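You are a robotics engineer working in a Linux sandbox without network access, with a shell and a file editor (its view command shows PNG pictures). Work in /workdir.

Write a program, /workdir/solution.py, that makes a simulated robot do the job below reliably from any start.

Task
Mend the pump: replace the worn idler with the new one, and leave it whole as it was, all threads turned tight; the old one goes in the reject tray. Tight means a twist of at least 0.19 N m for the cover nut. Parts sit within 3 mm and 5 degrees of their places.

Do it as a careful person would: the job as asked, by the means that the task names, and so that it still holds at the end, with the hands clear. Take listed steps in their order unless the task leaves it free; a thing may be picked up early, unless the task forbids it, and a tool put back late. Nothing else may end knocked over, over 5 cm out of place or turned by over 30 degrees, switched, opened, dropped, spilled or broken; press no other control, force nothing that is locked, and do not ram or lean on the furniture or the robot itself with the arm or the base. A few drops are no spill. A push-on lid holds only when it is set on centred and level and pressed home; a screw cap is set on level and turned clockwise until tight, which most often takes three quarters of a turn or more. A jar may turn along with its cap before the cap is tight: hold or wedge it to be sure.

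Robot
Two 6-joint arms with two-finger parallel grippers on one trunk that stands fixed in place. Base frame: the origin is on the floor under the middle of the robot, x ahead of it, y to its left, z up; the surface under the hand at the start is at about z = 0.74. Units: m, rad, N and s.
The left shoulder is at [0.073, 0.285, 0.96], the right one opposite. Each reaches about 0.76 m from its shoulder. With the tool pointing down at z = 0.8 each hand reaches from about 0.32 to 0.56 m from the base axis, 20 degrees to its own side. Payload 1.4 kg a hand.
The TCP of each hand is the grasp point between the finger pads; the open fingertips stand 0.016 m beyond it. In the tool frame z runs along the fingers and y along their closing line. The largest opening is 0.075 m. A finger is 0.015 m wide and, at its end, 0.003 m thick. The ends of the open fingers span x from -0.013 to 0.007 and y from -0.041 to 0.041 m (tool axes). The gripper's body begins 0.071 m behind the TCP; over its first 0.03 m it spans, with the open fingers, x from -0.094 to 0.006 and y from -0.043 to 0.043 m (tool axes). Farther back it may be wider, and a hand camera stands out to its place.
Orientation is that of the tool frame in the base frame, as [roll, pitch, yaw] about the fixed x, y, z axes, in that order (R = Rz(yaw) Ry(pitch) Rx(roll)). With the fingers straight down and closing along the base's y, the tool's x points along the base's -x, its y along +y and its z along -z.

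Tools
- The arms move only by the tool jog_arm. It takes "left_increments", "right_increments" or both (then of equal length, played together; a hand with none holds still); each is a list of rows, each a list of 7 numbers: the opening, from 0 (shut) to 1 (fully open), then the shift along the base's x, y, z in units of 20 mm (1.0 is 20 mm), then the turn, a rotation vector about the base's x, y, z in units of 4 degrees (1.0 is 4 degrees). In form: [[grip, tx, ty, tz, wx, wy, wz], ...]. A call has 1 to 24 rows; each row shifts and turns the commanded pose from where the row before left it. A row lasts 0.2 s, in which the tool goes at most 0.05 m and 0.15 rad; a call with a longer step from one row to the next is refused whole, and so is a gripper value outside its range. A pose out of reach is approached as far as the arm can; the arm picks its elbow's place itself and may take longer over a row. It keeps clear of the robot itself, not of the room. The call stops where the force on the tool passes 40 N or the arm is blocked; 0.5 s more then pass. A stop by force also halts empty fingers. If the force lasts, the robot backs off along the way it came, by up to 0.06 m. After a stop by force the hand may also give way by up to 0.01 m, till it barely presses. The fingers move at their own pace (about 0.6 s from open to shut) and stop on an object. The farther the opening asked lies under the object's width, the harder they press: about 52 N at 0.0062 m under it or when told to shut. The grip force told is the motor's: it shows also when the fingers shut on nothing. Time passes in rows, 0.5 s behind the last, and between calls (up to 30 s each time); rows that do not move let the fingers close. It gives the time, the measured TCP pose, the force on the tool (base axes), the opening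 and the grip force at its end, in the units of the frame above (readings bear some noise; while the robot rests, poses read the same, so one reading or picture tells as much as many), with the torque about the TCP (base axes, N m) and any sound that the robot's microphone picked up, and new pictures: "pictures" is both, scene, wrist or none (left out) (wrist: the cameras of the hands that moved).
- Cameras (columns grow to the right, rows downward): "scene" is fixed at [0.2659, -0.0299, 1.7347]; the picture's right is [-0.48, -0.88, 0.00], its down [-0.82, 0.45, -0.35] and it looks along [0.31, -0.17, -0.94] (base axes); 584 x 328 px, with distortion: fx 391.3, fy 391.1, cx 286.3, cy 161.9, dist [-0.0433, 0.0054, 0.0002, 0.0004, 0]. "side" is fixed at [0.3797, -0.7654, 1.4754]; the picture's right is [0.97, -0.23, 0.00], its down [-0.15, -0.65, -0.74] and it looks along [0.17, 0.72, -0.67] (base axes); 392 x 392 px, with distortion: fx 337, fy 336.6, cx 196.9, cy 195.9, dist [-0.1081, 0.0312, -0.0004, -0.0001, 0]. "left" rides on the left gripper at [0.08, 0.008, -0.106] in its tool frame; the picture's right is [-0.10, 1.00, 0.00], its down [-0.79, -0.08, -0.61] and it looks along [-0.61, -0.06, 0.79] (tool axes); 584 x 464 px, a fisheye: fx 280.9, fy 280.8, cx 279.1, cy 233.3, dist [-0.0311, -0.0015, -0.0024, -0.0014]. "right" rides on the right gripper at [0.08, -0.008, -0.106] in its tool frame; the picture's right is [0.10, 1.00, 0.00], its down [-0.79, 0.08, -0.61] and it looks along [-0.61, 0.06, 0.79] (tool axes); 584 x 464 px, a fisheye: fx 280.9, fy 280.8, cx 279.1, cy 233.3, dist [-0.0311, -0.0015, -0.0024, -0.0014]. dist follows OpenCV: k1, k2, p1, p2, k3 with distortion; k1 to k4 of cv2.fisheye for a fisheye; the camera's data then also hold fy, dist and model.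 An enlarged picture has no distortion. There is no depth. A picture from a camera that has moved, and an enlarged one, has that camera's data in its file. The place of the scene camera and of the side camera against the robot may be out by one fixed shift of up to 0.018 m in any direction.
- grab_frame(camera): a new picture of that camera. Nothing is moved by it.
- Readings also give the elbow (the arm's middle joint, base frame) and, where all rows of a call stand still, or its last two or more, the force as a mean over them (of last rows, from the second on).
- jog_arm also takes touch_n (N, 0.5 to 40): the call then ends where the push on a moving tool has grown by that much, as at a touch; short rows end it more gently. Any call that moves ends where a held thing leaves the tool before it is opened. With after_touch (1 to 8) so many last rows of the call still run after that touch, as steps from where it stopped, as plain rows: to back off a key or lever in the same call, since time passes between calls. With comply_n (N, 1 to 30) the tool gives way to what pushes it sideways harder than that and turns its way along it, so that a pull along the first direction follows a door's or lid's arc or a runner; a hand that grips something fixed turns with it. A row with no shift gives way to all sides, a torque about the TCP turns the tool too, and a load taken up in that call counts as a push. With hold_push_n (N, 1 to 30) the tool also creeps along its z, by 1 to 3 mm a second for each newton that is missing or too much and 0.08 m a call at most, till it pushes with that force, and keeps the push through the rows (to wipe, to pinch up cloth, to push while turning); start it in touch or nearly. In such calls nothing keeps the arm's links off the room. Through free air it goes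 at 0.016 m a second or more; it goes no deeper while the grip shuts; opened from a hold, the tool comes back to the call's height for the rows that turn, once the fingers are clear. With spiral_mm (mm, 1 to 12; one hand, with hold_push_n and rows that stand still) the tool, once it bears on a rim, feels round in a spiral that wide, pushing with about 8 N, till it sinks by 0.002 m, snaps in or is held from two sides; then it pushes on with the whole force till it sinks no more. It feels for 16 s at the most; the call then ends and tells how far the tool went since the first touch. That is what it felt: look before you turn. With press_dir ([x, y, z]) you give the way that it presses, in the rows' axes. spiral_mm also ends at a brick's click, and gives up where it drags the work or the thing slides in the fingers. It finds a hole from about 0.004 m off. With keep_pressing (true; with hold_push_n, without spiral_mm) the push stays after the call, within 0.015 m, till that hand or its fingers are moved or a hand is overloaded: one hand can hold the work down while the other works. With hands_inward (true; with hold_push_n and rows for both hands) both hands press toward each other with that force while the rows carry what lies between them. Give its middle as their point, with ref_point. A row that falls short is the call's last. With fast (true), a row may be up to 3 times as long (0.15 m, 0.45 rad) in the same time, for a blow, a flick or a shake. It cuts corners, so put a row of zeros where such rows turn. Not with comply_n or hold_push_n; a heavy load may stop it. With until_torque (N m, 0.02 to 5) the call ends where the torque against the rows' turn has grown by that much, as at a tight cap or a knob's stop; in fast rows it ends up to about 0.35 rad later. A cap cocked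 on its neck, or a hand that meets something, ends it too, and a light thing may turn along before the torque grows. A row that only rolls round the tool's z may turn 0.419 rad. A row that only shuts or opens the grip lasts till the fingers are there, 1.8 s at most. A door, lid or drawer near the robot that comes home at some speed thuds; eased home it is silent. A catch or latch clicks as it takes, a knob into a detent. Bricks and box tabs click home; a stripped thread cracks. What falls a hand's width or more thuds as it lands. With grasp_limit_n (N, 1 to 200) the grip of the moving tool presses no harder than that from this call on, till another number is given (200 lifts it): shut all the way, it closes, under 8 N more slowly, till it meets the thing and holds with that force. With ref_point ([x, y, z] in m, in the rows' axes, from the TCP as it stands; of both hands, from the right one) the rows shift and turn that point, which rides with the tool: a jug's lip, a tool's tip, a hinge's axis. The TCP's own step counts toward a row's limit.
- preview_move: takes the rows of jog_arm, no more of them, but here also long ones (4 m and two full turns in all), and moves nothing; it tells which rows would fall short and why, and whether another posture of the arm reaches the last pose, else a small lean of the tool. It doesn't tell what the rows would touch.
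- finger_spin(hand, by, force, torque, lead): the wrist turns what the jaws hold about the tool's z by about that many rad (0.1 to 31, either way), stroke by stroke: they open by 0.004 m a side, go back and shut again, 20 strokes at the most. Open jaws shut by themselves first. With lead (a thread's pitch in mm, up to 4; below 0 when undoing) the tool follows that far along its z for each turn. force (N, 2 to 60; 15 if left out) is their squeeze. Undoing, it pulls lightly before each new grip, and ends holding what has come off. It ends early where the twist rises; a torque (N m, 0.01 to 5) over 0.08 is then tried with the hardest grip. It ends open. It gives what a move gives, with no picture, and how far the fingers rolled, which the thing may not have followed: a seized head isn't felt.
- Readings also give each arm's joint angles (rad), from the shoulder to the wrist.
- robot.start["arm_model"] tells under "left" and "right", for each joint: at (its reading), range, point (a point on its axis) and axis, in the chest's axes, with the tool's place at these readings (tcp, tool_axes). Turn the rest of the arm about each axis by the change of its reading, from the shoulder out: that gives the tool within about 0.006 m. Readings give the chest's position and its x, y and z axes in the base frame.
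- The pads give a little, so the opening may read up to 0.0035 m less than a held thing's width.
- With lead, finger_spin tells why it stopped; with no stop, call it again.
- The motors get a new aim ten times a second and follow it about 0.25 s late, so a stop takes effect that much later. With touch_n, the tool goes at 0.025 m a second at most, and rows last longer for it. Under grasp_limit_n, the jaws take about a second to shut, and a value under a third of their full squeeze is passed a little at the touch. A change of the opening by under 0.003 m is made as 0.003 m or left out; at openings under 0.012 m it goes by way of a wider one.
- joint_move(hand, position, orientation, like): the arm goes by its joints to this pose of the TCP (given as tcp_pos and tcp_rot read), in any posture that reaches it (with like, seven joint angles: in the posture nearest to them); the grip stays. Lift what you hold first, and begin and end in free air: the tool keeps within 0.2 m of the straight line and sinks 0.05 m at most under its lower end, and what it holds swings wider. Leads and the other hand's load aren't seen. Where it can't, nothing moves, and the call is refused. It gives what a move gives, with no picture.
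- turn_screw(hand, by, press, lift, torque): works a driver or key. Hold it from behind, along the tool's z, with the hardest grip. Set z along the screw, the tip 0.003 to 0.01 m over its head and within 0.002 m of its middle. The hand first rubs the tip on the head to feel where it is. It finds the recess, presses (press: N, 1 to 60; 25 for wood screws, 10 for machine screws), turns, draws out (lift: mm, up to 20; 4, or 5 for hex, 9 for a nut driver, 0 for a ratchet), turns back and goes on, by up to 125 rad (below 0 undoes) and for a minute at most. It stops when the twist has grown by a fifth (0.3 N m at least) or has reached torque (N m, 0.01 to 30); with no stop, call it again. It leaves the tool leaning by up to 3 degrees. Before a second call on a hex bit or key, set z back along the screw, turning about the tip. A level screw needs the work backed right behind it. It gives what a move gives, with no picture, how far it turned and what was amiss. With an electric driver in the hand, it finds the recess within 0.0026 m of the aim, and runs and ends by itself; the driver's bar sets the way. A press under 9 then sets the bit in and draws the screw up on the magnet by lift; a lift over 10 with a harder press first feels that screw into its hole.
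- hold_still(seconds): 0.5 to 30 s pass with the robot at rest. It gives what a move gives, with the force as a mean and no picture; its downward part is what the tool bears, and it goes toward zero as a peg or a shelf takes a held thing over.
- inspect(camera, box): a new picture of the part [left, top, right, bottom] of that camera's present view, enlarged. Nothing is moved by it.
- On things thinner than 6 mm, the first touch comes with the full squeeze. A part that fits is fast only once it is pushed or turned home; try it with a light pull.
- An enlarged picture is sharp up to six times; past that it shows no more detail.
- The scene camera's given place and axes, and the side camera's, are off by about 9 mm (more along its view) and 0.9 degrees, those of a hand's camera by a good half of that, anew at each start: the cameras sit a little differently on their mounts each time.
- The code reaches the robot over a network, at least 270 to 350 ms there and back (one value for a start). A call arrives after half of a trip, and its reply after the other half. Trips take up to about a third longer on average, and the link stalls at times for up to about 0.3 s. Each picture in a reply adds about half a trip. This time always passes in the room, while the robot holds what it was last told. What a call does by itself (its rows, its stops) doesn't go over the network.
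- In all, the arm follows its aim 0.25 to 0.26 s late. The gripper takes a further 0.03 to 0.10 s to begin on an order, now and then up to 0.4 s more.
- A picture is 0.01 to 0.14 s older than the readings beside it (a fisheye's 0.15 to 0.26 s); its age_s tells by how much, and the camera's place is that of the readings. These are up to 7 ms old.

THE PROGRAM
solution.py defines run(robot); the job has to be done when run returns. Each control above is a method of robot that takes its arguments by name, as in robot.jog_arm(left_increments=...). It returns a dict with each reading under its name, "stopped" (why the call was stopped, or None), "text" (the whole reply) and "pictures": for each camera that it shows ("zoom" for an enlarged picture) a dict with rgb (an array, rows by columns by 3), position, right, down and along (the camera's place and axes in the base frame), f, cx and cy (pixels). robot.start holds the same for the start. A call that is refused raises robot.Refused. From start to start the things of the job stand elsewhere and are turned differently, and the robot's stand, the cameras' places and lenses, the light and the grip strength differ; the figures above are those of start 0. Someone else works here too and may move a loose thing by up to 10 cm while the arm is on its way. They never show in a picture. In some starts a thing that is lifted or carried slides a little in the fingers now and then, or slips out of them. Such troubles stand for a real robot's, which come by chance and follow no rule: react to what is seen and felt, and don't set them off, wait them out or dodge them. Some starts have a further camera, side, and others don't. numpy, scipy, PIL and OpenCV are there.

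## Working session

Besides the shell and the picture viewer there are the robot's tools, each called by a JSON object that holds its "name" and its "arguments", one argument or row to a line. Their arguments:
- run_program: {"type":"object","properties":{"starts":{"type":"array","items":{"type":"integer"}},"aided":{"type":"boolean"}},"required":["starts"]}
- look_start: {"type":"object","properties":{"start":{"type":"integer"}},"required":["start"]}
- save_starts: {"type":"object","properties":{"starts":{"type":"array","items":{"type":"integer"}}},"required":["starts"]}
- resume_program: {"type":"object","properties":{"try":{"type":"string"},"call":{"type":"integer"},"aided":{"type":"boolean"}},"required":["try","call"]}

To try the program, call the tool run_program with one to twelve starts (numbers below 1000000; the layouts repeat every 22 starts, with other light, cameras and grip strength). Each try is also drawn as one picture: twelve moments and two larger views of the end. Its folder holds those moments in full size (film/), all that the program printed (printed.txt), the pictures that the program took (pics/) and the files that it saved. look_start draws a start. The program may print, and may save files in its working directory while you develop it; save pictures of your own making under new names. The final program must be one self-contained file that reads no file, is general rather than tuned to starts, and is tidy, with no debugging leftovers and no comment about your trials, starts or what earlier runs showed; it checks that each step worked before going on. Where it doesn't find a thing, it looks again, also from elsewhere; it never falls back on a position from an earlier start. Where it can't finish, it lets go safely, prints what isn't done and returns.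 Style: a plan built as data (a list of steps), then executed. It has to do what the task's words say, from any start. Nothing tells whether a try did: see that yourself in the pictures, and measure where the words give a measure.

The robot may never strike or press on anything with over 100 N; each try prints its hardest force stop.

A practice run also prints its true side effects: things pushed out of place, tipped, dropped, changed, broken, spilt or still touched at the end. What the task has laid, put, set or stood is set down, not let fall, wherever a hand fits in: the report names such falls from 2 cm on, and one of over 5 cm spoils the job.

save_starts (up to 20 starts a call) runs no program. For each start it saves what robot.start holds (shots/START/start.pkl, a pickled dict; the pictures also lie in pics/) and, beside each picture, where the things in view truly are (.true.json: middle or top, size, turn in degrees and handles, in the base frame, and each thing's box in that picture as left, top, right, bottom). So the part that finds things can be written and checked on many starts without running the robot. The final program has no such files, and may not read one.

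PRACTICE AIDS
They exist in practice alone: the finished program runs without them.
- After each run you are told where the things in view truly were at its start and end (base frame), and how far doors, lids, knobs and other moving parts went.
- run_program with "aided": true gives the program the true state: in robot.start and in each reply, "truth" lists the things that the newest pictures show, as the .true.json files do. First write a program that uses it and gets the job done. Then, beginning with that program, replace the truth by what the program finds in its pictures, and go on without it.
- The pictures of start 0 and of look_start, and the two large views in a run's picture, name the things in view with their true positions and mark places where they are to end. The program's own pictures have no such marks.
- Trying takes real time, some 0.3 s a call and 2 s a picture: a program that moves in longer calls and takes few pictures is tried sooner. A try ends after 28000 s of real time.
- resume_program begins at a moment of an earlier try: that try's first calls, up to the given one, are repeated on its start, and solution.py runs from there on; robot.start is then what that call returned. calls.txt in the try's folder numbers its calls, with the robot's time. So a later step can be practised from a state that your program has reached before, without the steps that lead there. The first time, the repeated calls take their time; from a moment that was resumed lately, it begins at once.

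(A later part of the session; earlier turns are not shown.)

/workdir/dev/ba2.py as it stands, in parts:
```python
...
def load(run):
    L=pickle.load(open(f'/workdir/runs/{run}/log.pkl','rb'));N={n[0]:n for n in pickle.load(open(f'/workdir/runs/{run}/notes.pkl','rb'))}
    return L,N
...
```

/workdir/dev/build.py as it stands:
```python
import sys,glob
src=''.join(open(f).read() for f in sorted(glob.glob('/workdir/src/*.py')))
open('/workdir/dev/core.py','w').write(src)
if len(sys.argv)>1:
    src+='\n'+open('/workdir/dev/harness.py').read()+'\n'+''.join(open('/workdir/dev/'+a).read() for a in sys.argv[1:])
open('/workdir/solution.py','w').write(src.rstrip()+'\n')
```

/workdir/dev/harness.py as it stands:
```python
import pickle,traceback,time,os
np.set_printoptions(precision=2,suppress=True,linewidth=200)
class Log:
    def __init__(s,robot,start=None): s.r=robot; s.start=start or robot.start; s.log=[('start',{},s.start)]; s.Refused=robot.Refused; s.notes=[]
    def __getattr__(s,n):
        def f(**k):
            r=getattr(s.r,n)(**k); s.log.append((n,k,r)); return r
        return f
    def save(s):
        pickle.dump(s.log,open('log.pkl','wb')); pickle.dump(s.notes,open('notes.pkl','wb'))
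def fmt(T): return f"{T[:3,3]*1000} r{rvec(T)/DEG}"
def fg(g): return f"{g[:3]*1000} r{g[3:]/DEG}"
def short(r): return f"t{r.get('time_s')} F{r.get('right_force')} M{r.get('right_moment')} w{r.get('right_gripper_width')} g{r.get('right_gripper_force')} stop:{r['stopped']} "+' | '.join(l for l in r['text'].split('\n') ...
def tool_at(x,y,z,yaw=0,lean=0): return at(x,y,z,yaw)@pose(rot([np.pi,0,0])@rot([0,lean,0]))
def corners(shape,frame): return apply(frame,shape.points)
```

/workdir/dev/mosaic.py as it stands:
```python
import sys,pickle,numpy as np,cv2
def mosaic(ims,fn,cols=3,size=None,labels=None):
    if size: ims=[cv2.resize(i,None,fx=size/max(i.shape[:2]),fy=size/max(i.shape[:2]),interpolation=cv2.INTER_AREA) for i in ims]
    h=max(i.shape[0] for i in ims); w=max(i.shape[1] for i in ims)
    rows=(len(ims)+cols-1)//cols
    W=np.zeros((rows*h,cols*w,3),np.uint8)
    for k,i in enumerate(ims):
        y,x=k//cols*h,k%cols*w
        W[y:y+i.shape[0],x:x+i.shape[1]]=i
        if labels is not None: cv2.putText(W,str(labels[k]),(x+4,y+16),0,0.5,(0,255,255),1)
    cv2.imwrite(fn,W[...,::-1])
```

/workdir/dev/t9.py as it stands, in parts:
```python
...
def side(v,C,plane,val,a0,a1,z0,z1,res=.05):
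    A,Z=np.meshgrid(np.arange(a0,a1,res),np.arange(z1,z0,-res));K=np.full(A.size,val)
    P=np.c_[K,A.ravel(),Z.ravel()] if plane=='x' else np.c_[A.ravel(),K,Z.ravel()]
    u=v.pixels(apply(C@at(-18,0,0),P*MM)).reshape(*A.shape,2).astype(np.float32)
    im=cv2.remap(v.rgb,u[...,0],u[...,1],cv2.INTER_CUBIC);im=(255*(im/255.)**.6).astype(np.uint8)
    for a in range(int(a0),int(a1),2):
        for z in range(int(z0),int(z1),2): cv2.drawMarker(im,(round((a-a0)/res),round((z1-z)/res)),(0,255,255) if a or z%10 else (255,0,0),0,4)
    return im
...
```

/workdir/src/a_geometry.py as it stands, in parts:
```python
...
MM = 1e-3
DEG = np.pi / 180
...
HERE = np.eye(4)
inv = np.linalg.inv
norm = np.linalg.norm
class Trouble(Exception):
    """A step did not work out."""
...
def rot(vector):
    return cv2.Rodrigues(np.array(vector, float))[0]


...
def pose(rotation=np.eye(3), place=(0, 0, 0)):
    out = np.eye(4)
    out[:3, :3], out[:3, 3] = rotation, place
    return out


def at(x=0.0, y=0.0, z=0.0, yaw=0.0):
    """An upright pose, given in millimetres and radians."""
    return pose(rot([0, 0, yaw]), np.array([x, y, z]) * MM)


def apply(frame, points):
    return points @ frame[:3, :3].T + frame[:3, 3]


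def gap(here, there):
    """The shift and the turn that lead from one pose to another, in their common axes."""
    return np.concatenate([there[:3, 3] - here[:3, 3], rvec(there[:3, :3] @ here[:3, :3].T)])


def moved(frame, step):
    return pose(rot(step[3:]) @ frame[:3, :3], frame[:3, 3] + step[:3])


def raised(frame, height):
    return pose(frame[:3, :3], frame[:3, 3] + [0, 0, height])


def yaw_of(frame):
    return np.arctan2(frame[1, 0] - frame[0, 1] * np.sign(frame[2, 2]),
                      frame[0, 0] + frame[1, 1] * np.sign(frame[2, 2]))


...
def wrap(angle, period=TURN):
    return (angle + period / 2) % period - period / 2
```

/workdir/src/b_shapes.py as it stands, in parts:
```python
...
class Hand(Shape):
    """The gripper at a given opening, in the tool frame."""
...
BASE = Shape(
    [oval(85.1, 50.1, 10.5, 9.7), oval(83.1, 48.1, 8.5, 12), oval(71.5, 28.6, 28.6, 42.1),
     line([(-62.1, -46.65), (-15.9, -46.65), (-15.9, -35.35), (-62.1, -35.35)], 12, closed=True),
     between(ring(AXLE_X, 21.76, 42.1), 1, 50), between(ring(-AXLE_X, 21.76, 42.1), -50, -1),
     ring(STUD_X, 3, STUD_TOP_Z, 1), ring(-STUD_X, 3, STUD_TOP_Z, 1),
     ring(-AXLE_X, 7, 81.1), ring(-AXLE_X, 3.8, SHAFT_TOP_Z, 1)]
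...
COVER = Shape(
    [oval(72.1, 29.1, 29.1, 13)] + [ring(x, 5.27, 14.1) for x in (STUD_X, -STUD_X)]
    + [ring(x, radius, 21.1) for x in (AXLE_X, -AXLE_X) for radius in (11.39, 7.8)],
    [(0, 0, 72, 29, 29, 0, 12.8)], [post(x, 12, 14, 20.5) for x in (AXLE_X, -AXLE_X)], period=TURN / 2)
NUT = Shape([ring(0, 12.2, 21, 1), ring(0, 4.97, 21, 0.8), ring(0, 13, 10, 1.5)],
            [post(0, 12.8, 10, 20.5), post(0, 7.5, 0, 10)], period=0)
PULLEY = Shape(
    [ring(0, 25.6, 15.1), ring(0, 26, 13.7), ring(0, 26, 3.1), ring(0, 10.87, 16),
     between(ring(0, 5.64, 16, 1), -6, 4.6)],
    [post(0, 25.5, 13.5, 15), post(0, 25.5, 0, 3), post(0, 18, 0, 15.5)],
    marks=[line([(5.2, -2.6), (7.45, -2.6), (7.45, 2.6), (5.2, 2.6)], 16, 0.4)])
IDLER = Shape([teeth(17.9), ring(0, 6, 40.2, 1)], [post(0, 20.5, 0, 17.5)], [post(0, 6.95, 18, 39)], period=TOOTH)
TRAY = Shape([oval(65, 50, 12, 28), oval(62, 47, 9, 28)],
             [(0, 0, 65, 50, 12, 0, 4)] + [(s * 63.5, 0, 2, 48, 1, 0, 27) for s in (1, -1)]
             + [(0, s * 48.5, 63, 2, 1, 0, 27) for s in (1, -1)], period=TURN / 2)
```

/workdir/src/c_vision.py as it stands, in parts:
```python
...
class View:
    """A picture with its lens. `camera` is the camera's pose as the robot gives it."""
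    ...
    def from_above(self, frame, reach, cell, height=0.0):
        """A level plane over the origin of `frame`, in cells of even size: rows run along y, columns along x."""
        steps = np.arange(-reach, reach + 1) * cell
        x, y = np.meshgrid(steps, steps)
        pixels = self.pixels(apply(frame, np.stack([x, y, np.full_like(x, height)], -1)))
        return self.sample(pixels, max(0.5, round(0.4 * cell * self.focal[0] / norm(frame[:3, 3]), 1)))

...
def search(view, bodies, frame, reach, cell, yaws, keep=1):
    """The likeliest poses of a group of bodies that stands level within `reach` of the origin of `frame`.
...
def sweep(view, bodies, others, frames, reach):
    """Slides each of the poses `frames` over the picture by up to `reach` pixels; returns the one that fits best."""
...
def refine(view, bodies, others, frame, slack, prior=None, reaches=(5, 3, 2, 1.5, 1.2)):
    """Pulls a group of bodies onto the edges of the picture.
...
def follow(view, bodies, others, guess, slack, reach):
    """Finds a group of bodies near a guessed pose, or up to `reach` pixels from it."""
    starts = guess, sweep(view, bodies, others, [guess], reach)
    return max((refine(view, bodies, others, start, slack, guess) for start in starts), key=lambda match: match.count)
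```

```bash
cd /workdir && cat > src/d_arm.py <<'E'
# ---------------------------------------------------------------- the working arm

BENCH_Z = 0.74
JOINTS = [0, 1, 3, 4, 5, 6]
FULL_OPENING = 0.075
WIND_UP = np.array([0.011, 0, 0, 0, -0.025, 0.025])
ROW_SHIFT, ROW_TURN = 0.02, 4 * DEG
STILL = np.zeros(6)
MOUNT = pose(Rotation.from_euler("xyz", [-37.77, 0, 84.45], degrees=True).as_matrix(), [0.0788, -0.0082, -0.1052])


def read_pose(reply, side):
    return pose(Rotation.from_euler("xyz", reply[side + "_tcp_rot"]).as_matrix(), reply[side + "_tcp_pos"])


def pointing_down(lean):
    """The tool with its fingers down and its camera toward x, the wrist leaning toward the camera's side."""
    return pose(rot([np.pi, 0, 0]) @ rot([0, -lean, 0]))


def rows_for(step, opening, pace, turn=0.14):
    """Rows of jog_arm that make a step at up to `pace` metres and `turn` radians a row."""
    n = max(1, int(np.ceil(max(norm(step[:3]) / pace, norm(step[3:]) / turn))))
    grip = float(np.clip(opening / FULL_OPENING, 0, 1))
    return [[grip, *map(float, step[:3] / n / ROW_SHIFT), *map(float, step[3:] / n / ROW_TURN)]] * n


class Chain:
    """The right arm's kinematics in the base frame."""

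    def __init__(self, start):
        model = start["arm_model"]["right"]
        chest = pose(np.array(start["chest axes"]).T, start["chest position"])
        self.zero, self.limits = np.array(model["at"])[JOINTS], np.array(model["range"])[JOINTS]
        self.points = apply(chest, np.array(model["point"])[JOINTS])
        axes = np.array(model["axis"])[JOINTS] @ chest[:3, :3].T
        self.axes = axes / norm(axes, axis=1, keepdims=True)
        self.tool = chest @ pose(Rotation.from_matrix(np.array(model["tool_axes"]).T).as_matrix(), model["tcp"])

    def forward(self, angles):
        """The tool's pose and its Jacobian."""
        frame, points, axes = HERE, [], []
        for point, axis, angle in zip(self.points, self.axes, angles - self.zero):
            points.append(apply(frame, point))
            axes.append(frame[:3, :3] @ axis)
            turn = rot(axis * angle)
            frame = frame @ pose(turn, point - turn @ point)
        frame = frame @ self.tool
        return frame, np.vstack([np.cross(axes, frame[:3, 3] - np.array(points)).T, np.array(axes).T])

    def heading(self, point):
        """The direction from the shoulder to a point."""
        return np.arctan2(point[1] - self.points[0, 1], point[0] - self.points[0, 0])

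    def roll(self, tool):
        """About how far the wrist is rolled at a pose."""
        return wrap(np.pi + self.heading(tool[:3, 3]) - yaw_of(tool))

    def inverse(self, target):
        """The joint angles that put the tool at a pose, or None."""
        angles = np.array([self.heading(target[:3, 3]), 0.7, 1.3, 1.1, 1.57, self.roll(target)])
        for _ in range(14):
            frame, jacobian = self.forward(angles)
            error = gap(frame, target)
            if norm(error) < 2e-5:
                return angles
            step = np.linalg.solve(jacobian.T @ jacobian + 1e-6 * np.eye(6), jacobian.T @ error)
            angles = angles + step * min(1, 0.6 / norm(step))
        return None


class Arm:
    """The right arm, moved in the pump's frame.

    Its joints are not quite where they are read and its camera is not quite where it is said to be. Each sighting
    of the pump improves an estimate of these errors, and what is left over corrects the moves that follow."""

    SPREAD = np.r_[np.array([0.5, 0.7, 0.7, 3, 3, 3]) * DEG, 0.05, 0.05, 0.02, 0.3]

    def __init__(self, robot):
        self.robot, self.chain = robot, Chain(robot.start)
        self.lens = View(robot.start["pictures"]["right"])
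        self.mount = MOUNT
        self.opening = FULL_OPENING
        self.errors, self.first_guess = np.zeros(10), raised(HERE, BENCH_Z)
        self.sightings, self.leftover = [], HERE
        self.note(robot.start)

    def note(self, reply):
        self.reply, self.read = reply, read_pose(reply, "right")
        self.angles = np.array(reply["right_joint angles"])[JOINTS]
        self.width = reply["right_gripper_width"]

    def pump(self, errors=None):
        """The pump's pose in the base frame."""
        errors = self.errors if errors is None else errors
        return moved(self.first_guess, np.r_[errors[6:9], 0, 0, errors[9]])

    def model(self, read, angles, errors):
        bent = self.chain.forward(angles + errors[:6])[0] @ inv(self.chain.forward(angles)[0])
        return inv(self.pump(errors)) @ bent @ read

    @property
    def tool(self):
        """The tool's true pose in the pump's frame."""
        return self.leftover @ self.model(self.read, self.angles, self.errors)

    @property
    def camera(self):
        return self.tool @ self.mount

    def sighted(self, tool):
        """Takes in the tool's pose as a picture of the pump shows it."""
        self.sightings = [s for s in self.sightings if abs(s[1] - self.angles).max() > 0.15][-9:]
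        self.sightings.append((self.read, self.angles, tool))
        noise = np.repeat([1 * MM, 0.25 * DEG], 3)

        def misfit(errors):
            return np.concatenate([gap(self.model(read, angles, errors), seen) / noise
                                   for read, angles, seen in self.sightings] + [errors / self.SPREAD])

        now = misfit(self.errors)
        jacobian = np.stack([(misfit(self.errors + 1e-5 * e) - now) / 1e-5 for e in np.eye(10)], 1)
        self.errors = self.errors - np.linalg.lstsq(jacobian, now, rcond=None)[0]
        self.leftover = tool @ inv(self.model(self.read, self.angles, self.errors))

    def in_base(self, tool):
        return self.pump() @ inv(self.leftover) @ tool

    def room(self, tool):
        """How far, in radians, the joints stay from their ends and the elbow from straight at a pose."""
        angles = self.chain.inverse(self.in_base(tool))
        if angles is None:
            return -1.0
        angles = angles - self.errors[:6]
        return min((angles - self.chain.limits[:, 0]).min(), (self.chain.limits[:, 1] - angles).min(), angles[2] - 0.3)

    def joints_for(self, tool):
        """The joint readings at which the tool truly has a pose."""
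        angles = self.chain.inverse(self.in_base(tool))
        if angles is None:
            raise Trouble("a pose is out of reach")
        return angles - self.errors[:6]

    def vantage(self, heading):
        """A pose from which the camera overlooks the bench in a direction from the shoulder."""
        place = np.r_[self.chain.points[0, :2] + 0.40 * np.array([np.cos(heading), np.sin(heading)]), BENCH_Z + 0.2]
        return inv(self.in_base(HERE)) @ pose(rot([0, 0, heading + np.pi]), place) @ pointing_down(12 * DEG)

    def rows(self, path, pace, turn=0.14):
        """The rows that lead through a list of joint angles."""
        poses = [self.chain.forward(angles)[0] for angles in path]
        return [row for a, b in zip(poses, poses[1:]) for row in rows_for(gap(a, b), self.opening, pace, turn)]

    def play(self, rows, **options):
        """Runs rows; tells why they were stopped, if they were."""
        for first in range(0, len(rows), 24):
            self.note(self.robot.jog_arm(right_increments=rows[first:first + 24], **options))
            if self.reply["stopped"]:
                break
        return self.reply["stopped"]

    def go(self, *tools, pace=0.025, **options):
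        return self.play(self.rows([self.angles, *map(self.joints_for, tools)], pace), **options)

    def trace(self, tools, turn, **options):
        """Moves as from the first of these poses to the last, however far the tool stands off the first."""
        return self.play(self.rows([self.joints_for(tool) for tool in tools], 0.01, turn), **options)

    def arc(self, start, end):
        """Poses that lead from one to another by way of the joints, at an even change of height."""
        first, last = self.joints_for(start), self.joints_for(end)
        path, frame = [], inv(self.in_base(HERE))
        for share in np.linspace(0, 1, int(abs(last - first).max() / 0.2) + 2)[1:]:
            tool = frame @ self.chain.forward(first + share * (last - first) + self.errors[:6])[0]
            path.append(raised(tool, start[2, 3] + share * (end[2, 3] - start[2, 3]) - tool[2, 3]))
        return path

    def settle(self, tool, **options):
        """Comes down on a pose, always from the same side, so that the joints' lag and play are always the same."""
        above = self.joints_for(raised(tool, 8 * MM))
        rows = (self.rows([self.angles, above + WIND_UP], 0.015) + self.rows([above + WIND_UP, above], 0.004)
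                + self.rows([above, self.joints_for(tool)], 0.003))
        return self.play(rows + rows_for(STILL, self.opening, 1), **options)

    def grip(self, opening, **options):
        self.opening = opening
        self.play(rows_for(STILL, opening, 1), **options)

    def look(self, points, needed=None):
        """An enlarged picture of some points, given in the camera's frame; it leaves out none of those `needed`."""
        points = points if needed is None else np.vstack([points, needed])
        pixels = self.lens.pixels(points)
        low, high = pixels.min(0), pixels.max(0)
        least = 55 * MM * self.lens.focal[0] / norm(points.mean(0))
        half = min(max((high - low).max() / 2 + 8, least), 170)
        middle = (low + high) / 2
        if needed is not None:
            pixels = self.lens.pixels(needed)
            middle = np.clip(middle, pixels.max(0) - half + 8, pixels.min(0) + half - 8)
        middle = np.clip(middle, half, self.lens.size - half)
        box = [int(v) for v in (*(middle - half), *(middle + half))]
        return self.taken(self.robot.inspect(camera="right", box=box)["pictures"]["zoom"])

    def look_round(self):
        return self.taken(self.robot.grab_frame(camera="right")["pictures"]["right"])

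    def taken(self, picture):
        view = View(picture)
        self.read = view.camera @ inv(MOUNT)
        return view

    def calibrate(self):
        """Finds the camera's place on the hand from the outline of the open fingers; tells whether it did."""
        hand = Hand(self.width)
        body, frame = [(hand, HERE)], inv(MOUNT)
        view = self.look(apply(frame, hand.points))
        sight = frame[:3, 3] / norm(frame[:3, 3])
        frames = [pose(frame[:3, :3], frame[:3, 3] + sight * d * MM) for d in range(-18, 19, 3)]
        start = pose(frame[:3, :3], sweep(view, body, [], frames, 50)[:3, 3])
        match = refine(view, body, [], start, [0.01] * 3 + [0.1 * DEG] * 3, reaches=(6, 4, 3, 2, 1.5, 1.2))
        if match.support > 0.75:
            self.mount = inv(match.frame)
        return match.support > 0.75


E
python3 dev/build.py && cat > dev/t11.py <<'E'
from ba2 import *
import json,glob,time
PUMP=[(BASE,HERE),(COVER,at(0,0,42)),(NUT,at(58,0,56)),(NUT,at(-58,0,56)),(PULLEY,at(-18,0,82))]
ims=[]
for i in range(0,26):
    s=pickle.load(open(f'/workdir/shots/{i}/start.pkl','rb'));T={}
    for f in glob.glob(f'/workdir/shots/{i}/pics/*.true.json'):
        d=json.load(open(f))
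        for t in (d if isinstance(d,list) else d.get('things',d)): T[t['name']]=t
    v=View(s['pictures']['right']);F=at(470,-170,740);C=inv(v.camera)@F;out=[]
    for name,B,cell,yaws,reach in(('pump cover',PUMP,3*MM,np.arange(0,360,5)*DEG,.25),('reject tray',[(TRAY,HERE)],2.5*MM,np.arange(0,180,5)*DEG,.36),('idler',[(IDLER,HERE)],1.2*MM,np.arange(0,30,6)*DEG,.27)):
        t=time.time();f=search(v,B,C,reach,cell,yaws,3)
        d=[round(norm((F@g)[:2,3]-T[name]['centre'][:2])*1000) for g in f] if name in T else None
        out.append(f'{name} {d} yaw {yaw_of(f[0])/DEG:.0f} {time.time()-t:.1f}s')
    print(i,out,T.get('idler',{}).get('centre'))
    im=v.from_above(C,80,4*MM);tot=im.sum(2,keepdims=True);ch=im/tot;med=np.median(ch[40:120,10:70].reshape(-1,3),0);mt=np.median(tot[40:120,10:70])
    dev=norm(ch-med,axis=2);b=np.log(tot[...,0]/mt)
    if i<12: ims+=[np.clip((im/16)**2-10,0,255).astype(np.uint8),np.clip(np.stack([dev/.03*255,abs(b)/.4*255,0*b],-1),0,255).astype(np.uint8)]
mosaic(ims,'m1.png',6,320)
E
cd dev && python3 t11.py
```

```text
0 ['pump cover [8, 261, 134] yaw -85 1.4s', 'reject tray [23, 311, 420] yaw 95 0.2s', 'idler [197, 206, 217] yaw 24 0.3s'] [0.614, -0.168, 0.76]
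1 ['pump cover [13, 239, 206] yaw -95 1.4s', 'reject tray [21, 507, 425] yaw 90 0.2s', 'idler [12, 201, 233] yaw 0 0.3s'] [0.379, -0.291, 0.76]
2 ['pump cover [41, 321, 305] yaw -90 1.4s', 'reject tray [85, 560, 638] yaw 95 0.2s', 'idler [42, 157, 81] yaw 6 0.3s'] [0.385, -0.055, 0.76]
3 ['pump cover [20, 211, 199] yaw -90 1.4s', 'reject tray [333, 247, 56] yaw 175 0.2s', 'idler [12, 80, 50] yaw 18 0.3s'] [0.439, -0.271, 0.76]
4 ['pump cover [17, 253, 199] yaw -90 1.4s', 'reject tray [38, 473, 284] yaw 95 0.2s', 'idler [8, 29, 255] yaw 24 0.3s'] [0.368, -0.348, 0.76]
5 ['pump cover [16, 193, 199] yaw -90 1.4s', 'reject tray [334, 39, 242] yaw 175 0.2s', 'idler [12, 31, 188] yaw 18 0.3s'] [0.45, -0.338, 0.76]
6 ['pump cover [18, 255, 101] yaw -90 1.4s', 'reject tray [20, 510, 238] yaw 90 0.2s', 'idler [177, 233, 195] yaw 12 0.3s'] [0.579, -0.344, 0.76]
7 ['pump cover [23, 226, 126] yaw -95 1.4s', 'reject tray [36, 405, 280] yaw 90 0.2s', 'idler [102, 184, 174] yaw 18 0.3s'] [0.571, -0.153, 0.76]
8 ['pump cover [12, 140, 225] yaw -90 1.4s', 'reject tray [23, 393, 357] yaw 25 0.2s', 'idler [13, 197, 120] yaw 18 0.3s'] [0.369, -0.392, 0.76]
9 ['pump cover [12, 193, 200] yaw -90 1.4s', 'reject tray [25, 389, 215] yaw 95 0.2s', 'idler [7, 102, 150] yaw 24 0.3s'] [0.448, -0.247, 0.76]
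10 ['pump cover [174, 15, 201] yaw -145 1.4s', 'reject tray [20, 156, 453] yaw 30 0.2s', 'idler [190, 254, 113] yaw 24 0.3s'] [0.598, -0.296, 0.76]
11 ['pump cover [9, 226, 265] yaw -90 1.4s', 'reject tray [18, 417, 478] yaw 95 0.2s', 'idler [9, 270, 188] yaw 0 0.3s'] [0.47, -0.4, 0.76]
12 ['pump cover [7, 264, 172] yaw -90 1.4s', 'reject tray [10, 270, 287] yaw 95 0.2s', 'idler [116, 232, 200] yaw 24 0.3s'] [0.511, -0.377, 0.76]
13 ['pump cover [14, 179, 155] yaw -90 1.4s', 'reject tray [11, 305, 415] yaw 95 0.2s', 'idler [5, 112, 184] yaw 0 0.3s'] [0.368, -0.258, 0.76]
14 ['pump cover [7, 234, 176] yaw -95 1.4s', 'reject tray [13, 516, 590] yaw 90 0.2s', 'idler [7, 107, 109] yaw 12 0.3s'] [0.443, -0.12, 0.76]
15 ['pump cover [13, 246, 122] yaw -85 1.4s', 'reject tray [42, 476, 260] yaw 95 0.2s', 'idler [28, 168, 36] yaw 24 0.3s'] [0.442, -0.043, 0.76]
16 ['pump cover [13, 278, 249] yaw -90 1.4s', 'reject tray [23, 389, 297] yaw 95 0.2s', 'idler [15, 38, 168] yaw 12 0.3s'] [0.436, -0.321, 0.76]
17 ['pump cover [15, 192, 249] yaw -90 1.4s', 'reject tray [23, 363, 320] yaw 5 0.2s', 'idler [9, 76, 86] yaw 24 0.3s'] [0.357, -0.205, 0.76]
18 ['pump cover [27, 207, 273] yaw -90 1.4s', 'reject tray [55, 298, 451] yaw 85 0.2s', 'idler [19, 107, 165] yaw 6 0.3s'] [0.368, -0.266, 0.76]
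19 ['pump cover [7, 248, 202] yaw -90 1.4s', 'reject tray [18, 466, 354] yaw 90 0.3s', 'idler [6, 86, 152] yaw 12 0.3s'] [0.334, -0.199, 0.76]
20 ['pump cover [5, 137, 185] yaw -90 1.5s', 'reject tray [10, 508, 520] yaw 90 0.3s', 'idler [143, 145, 110] yaw 24 0.3s'] [0.605, -0.212, 0.76]
21 ['pump cover [6, 260, 218] yaw -90 1.5s', 'reject tray [23, 424, 358] yaw 95 0.3s', 'idler [4, 143, 105] yaw 6 0.3s'] [0.33, -0.304, 0.76]
22 ['pump cover [12, 151, 120] yaw -90 1.4s', 'reject tray [20, 280, 330] yaw 95 0.2s', 'idler [208, 219, 207] yaw 12 0.3s'] [0.614, -0.168, 0.76]
23 ['pump cover [16, 249, 217] yaw -95 1.5s', 'reject tray [31, 493, 432] yaw 90 0.2s', 'idler [6, 118, 176] yaw 0 0.3s'] [0.379, -0.291, 0.76]
24 ['pump cover [14, 247, 106] yaw -90 1.4s', 'reject tray [18, 348, 296] yaw 95 0.2s', 'idler [11, 116, 156] yaw 6 0.3s'] [0.385, -0.055, 0.76]
25 ['pump cover [23, 204, 234] yaw -90 1.4s', 'reject tray [62, 289, 456] yaw 90 0.2s', 'idler [20, 59, 59] yaw 18 0.3s'] [0.439, -0.271, 0.76]
```

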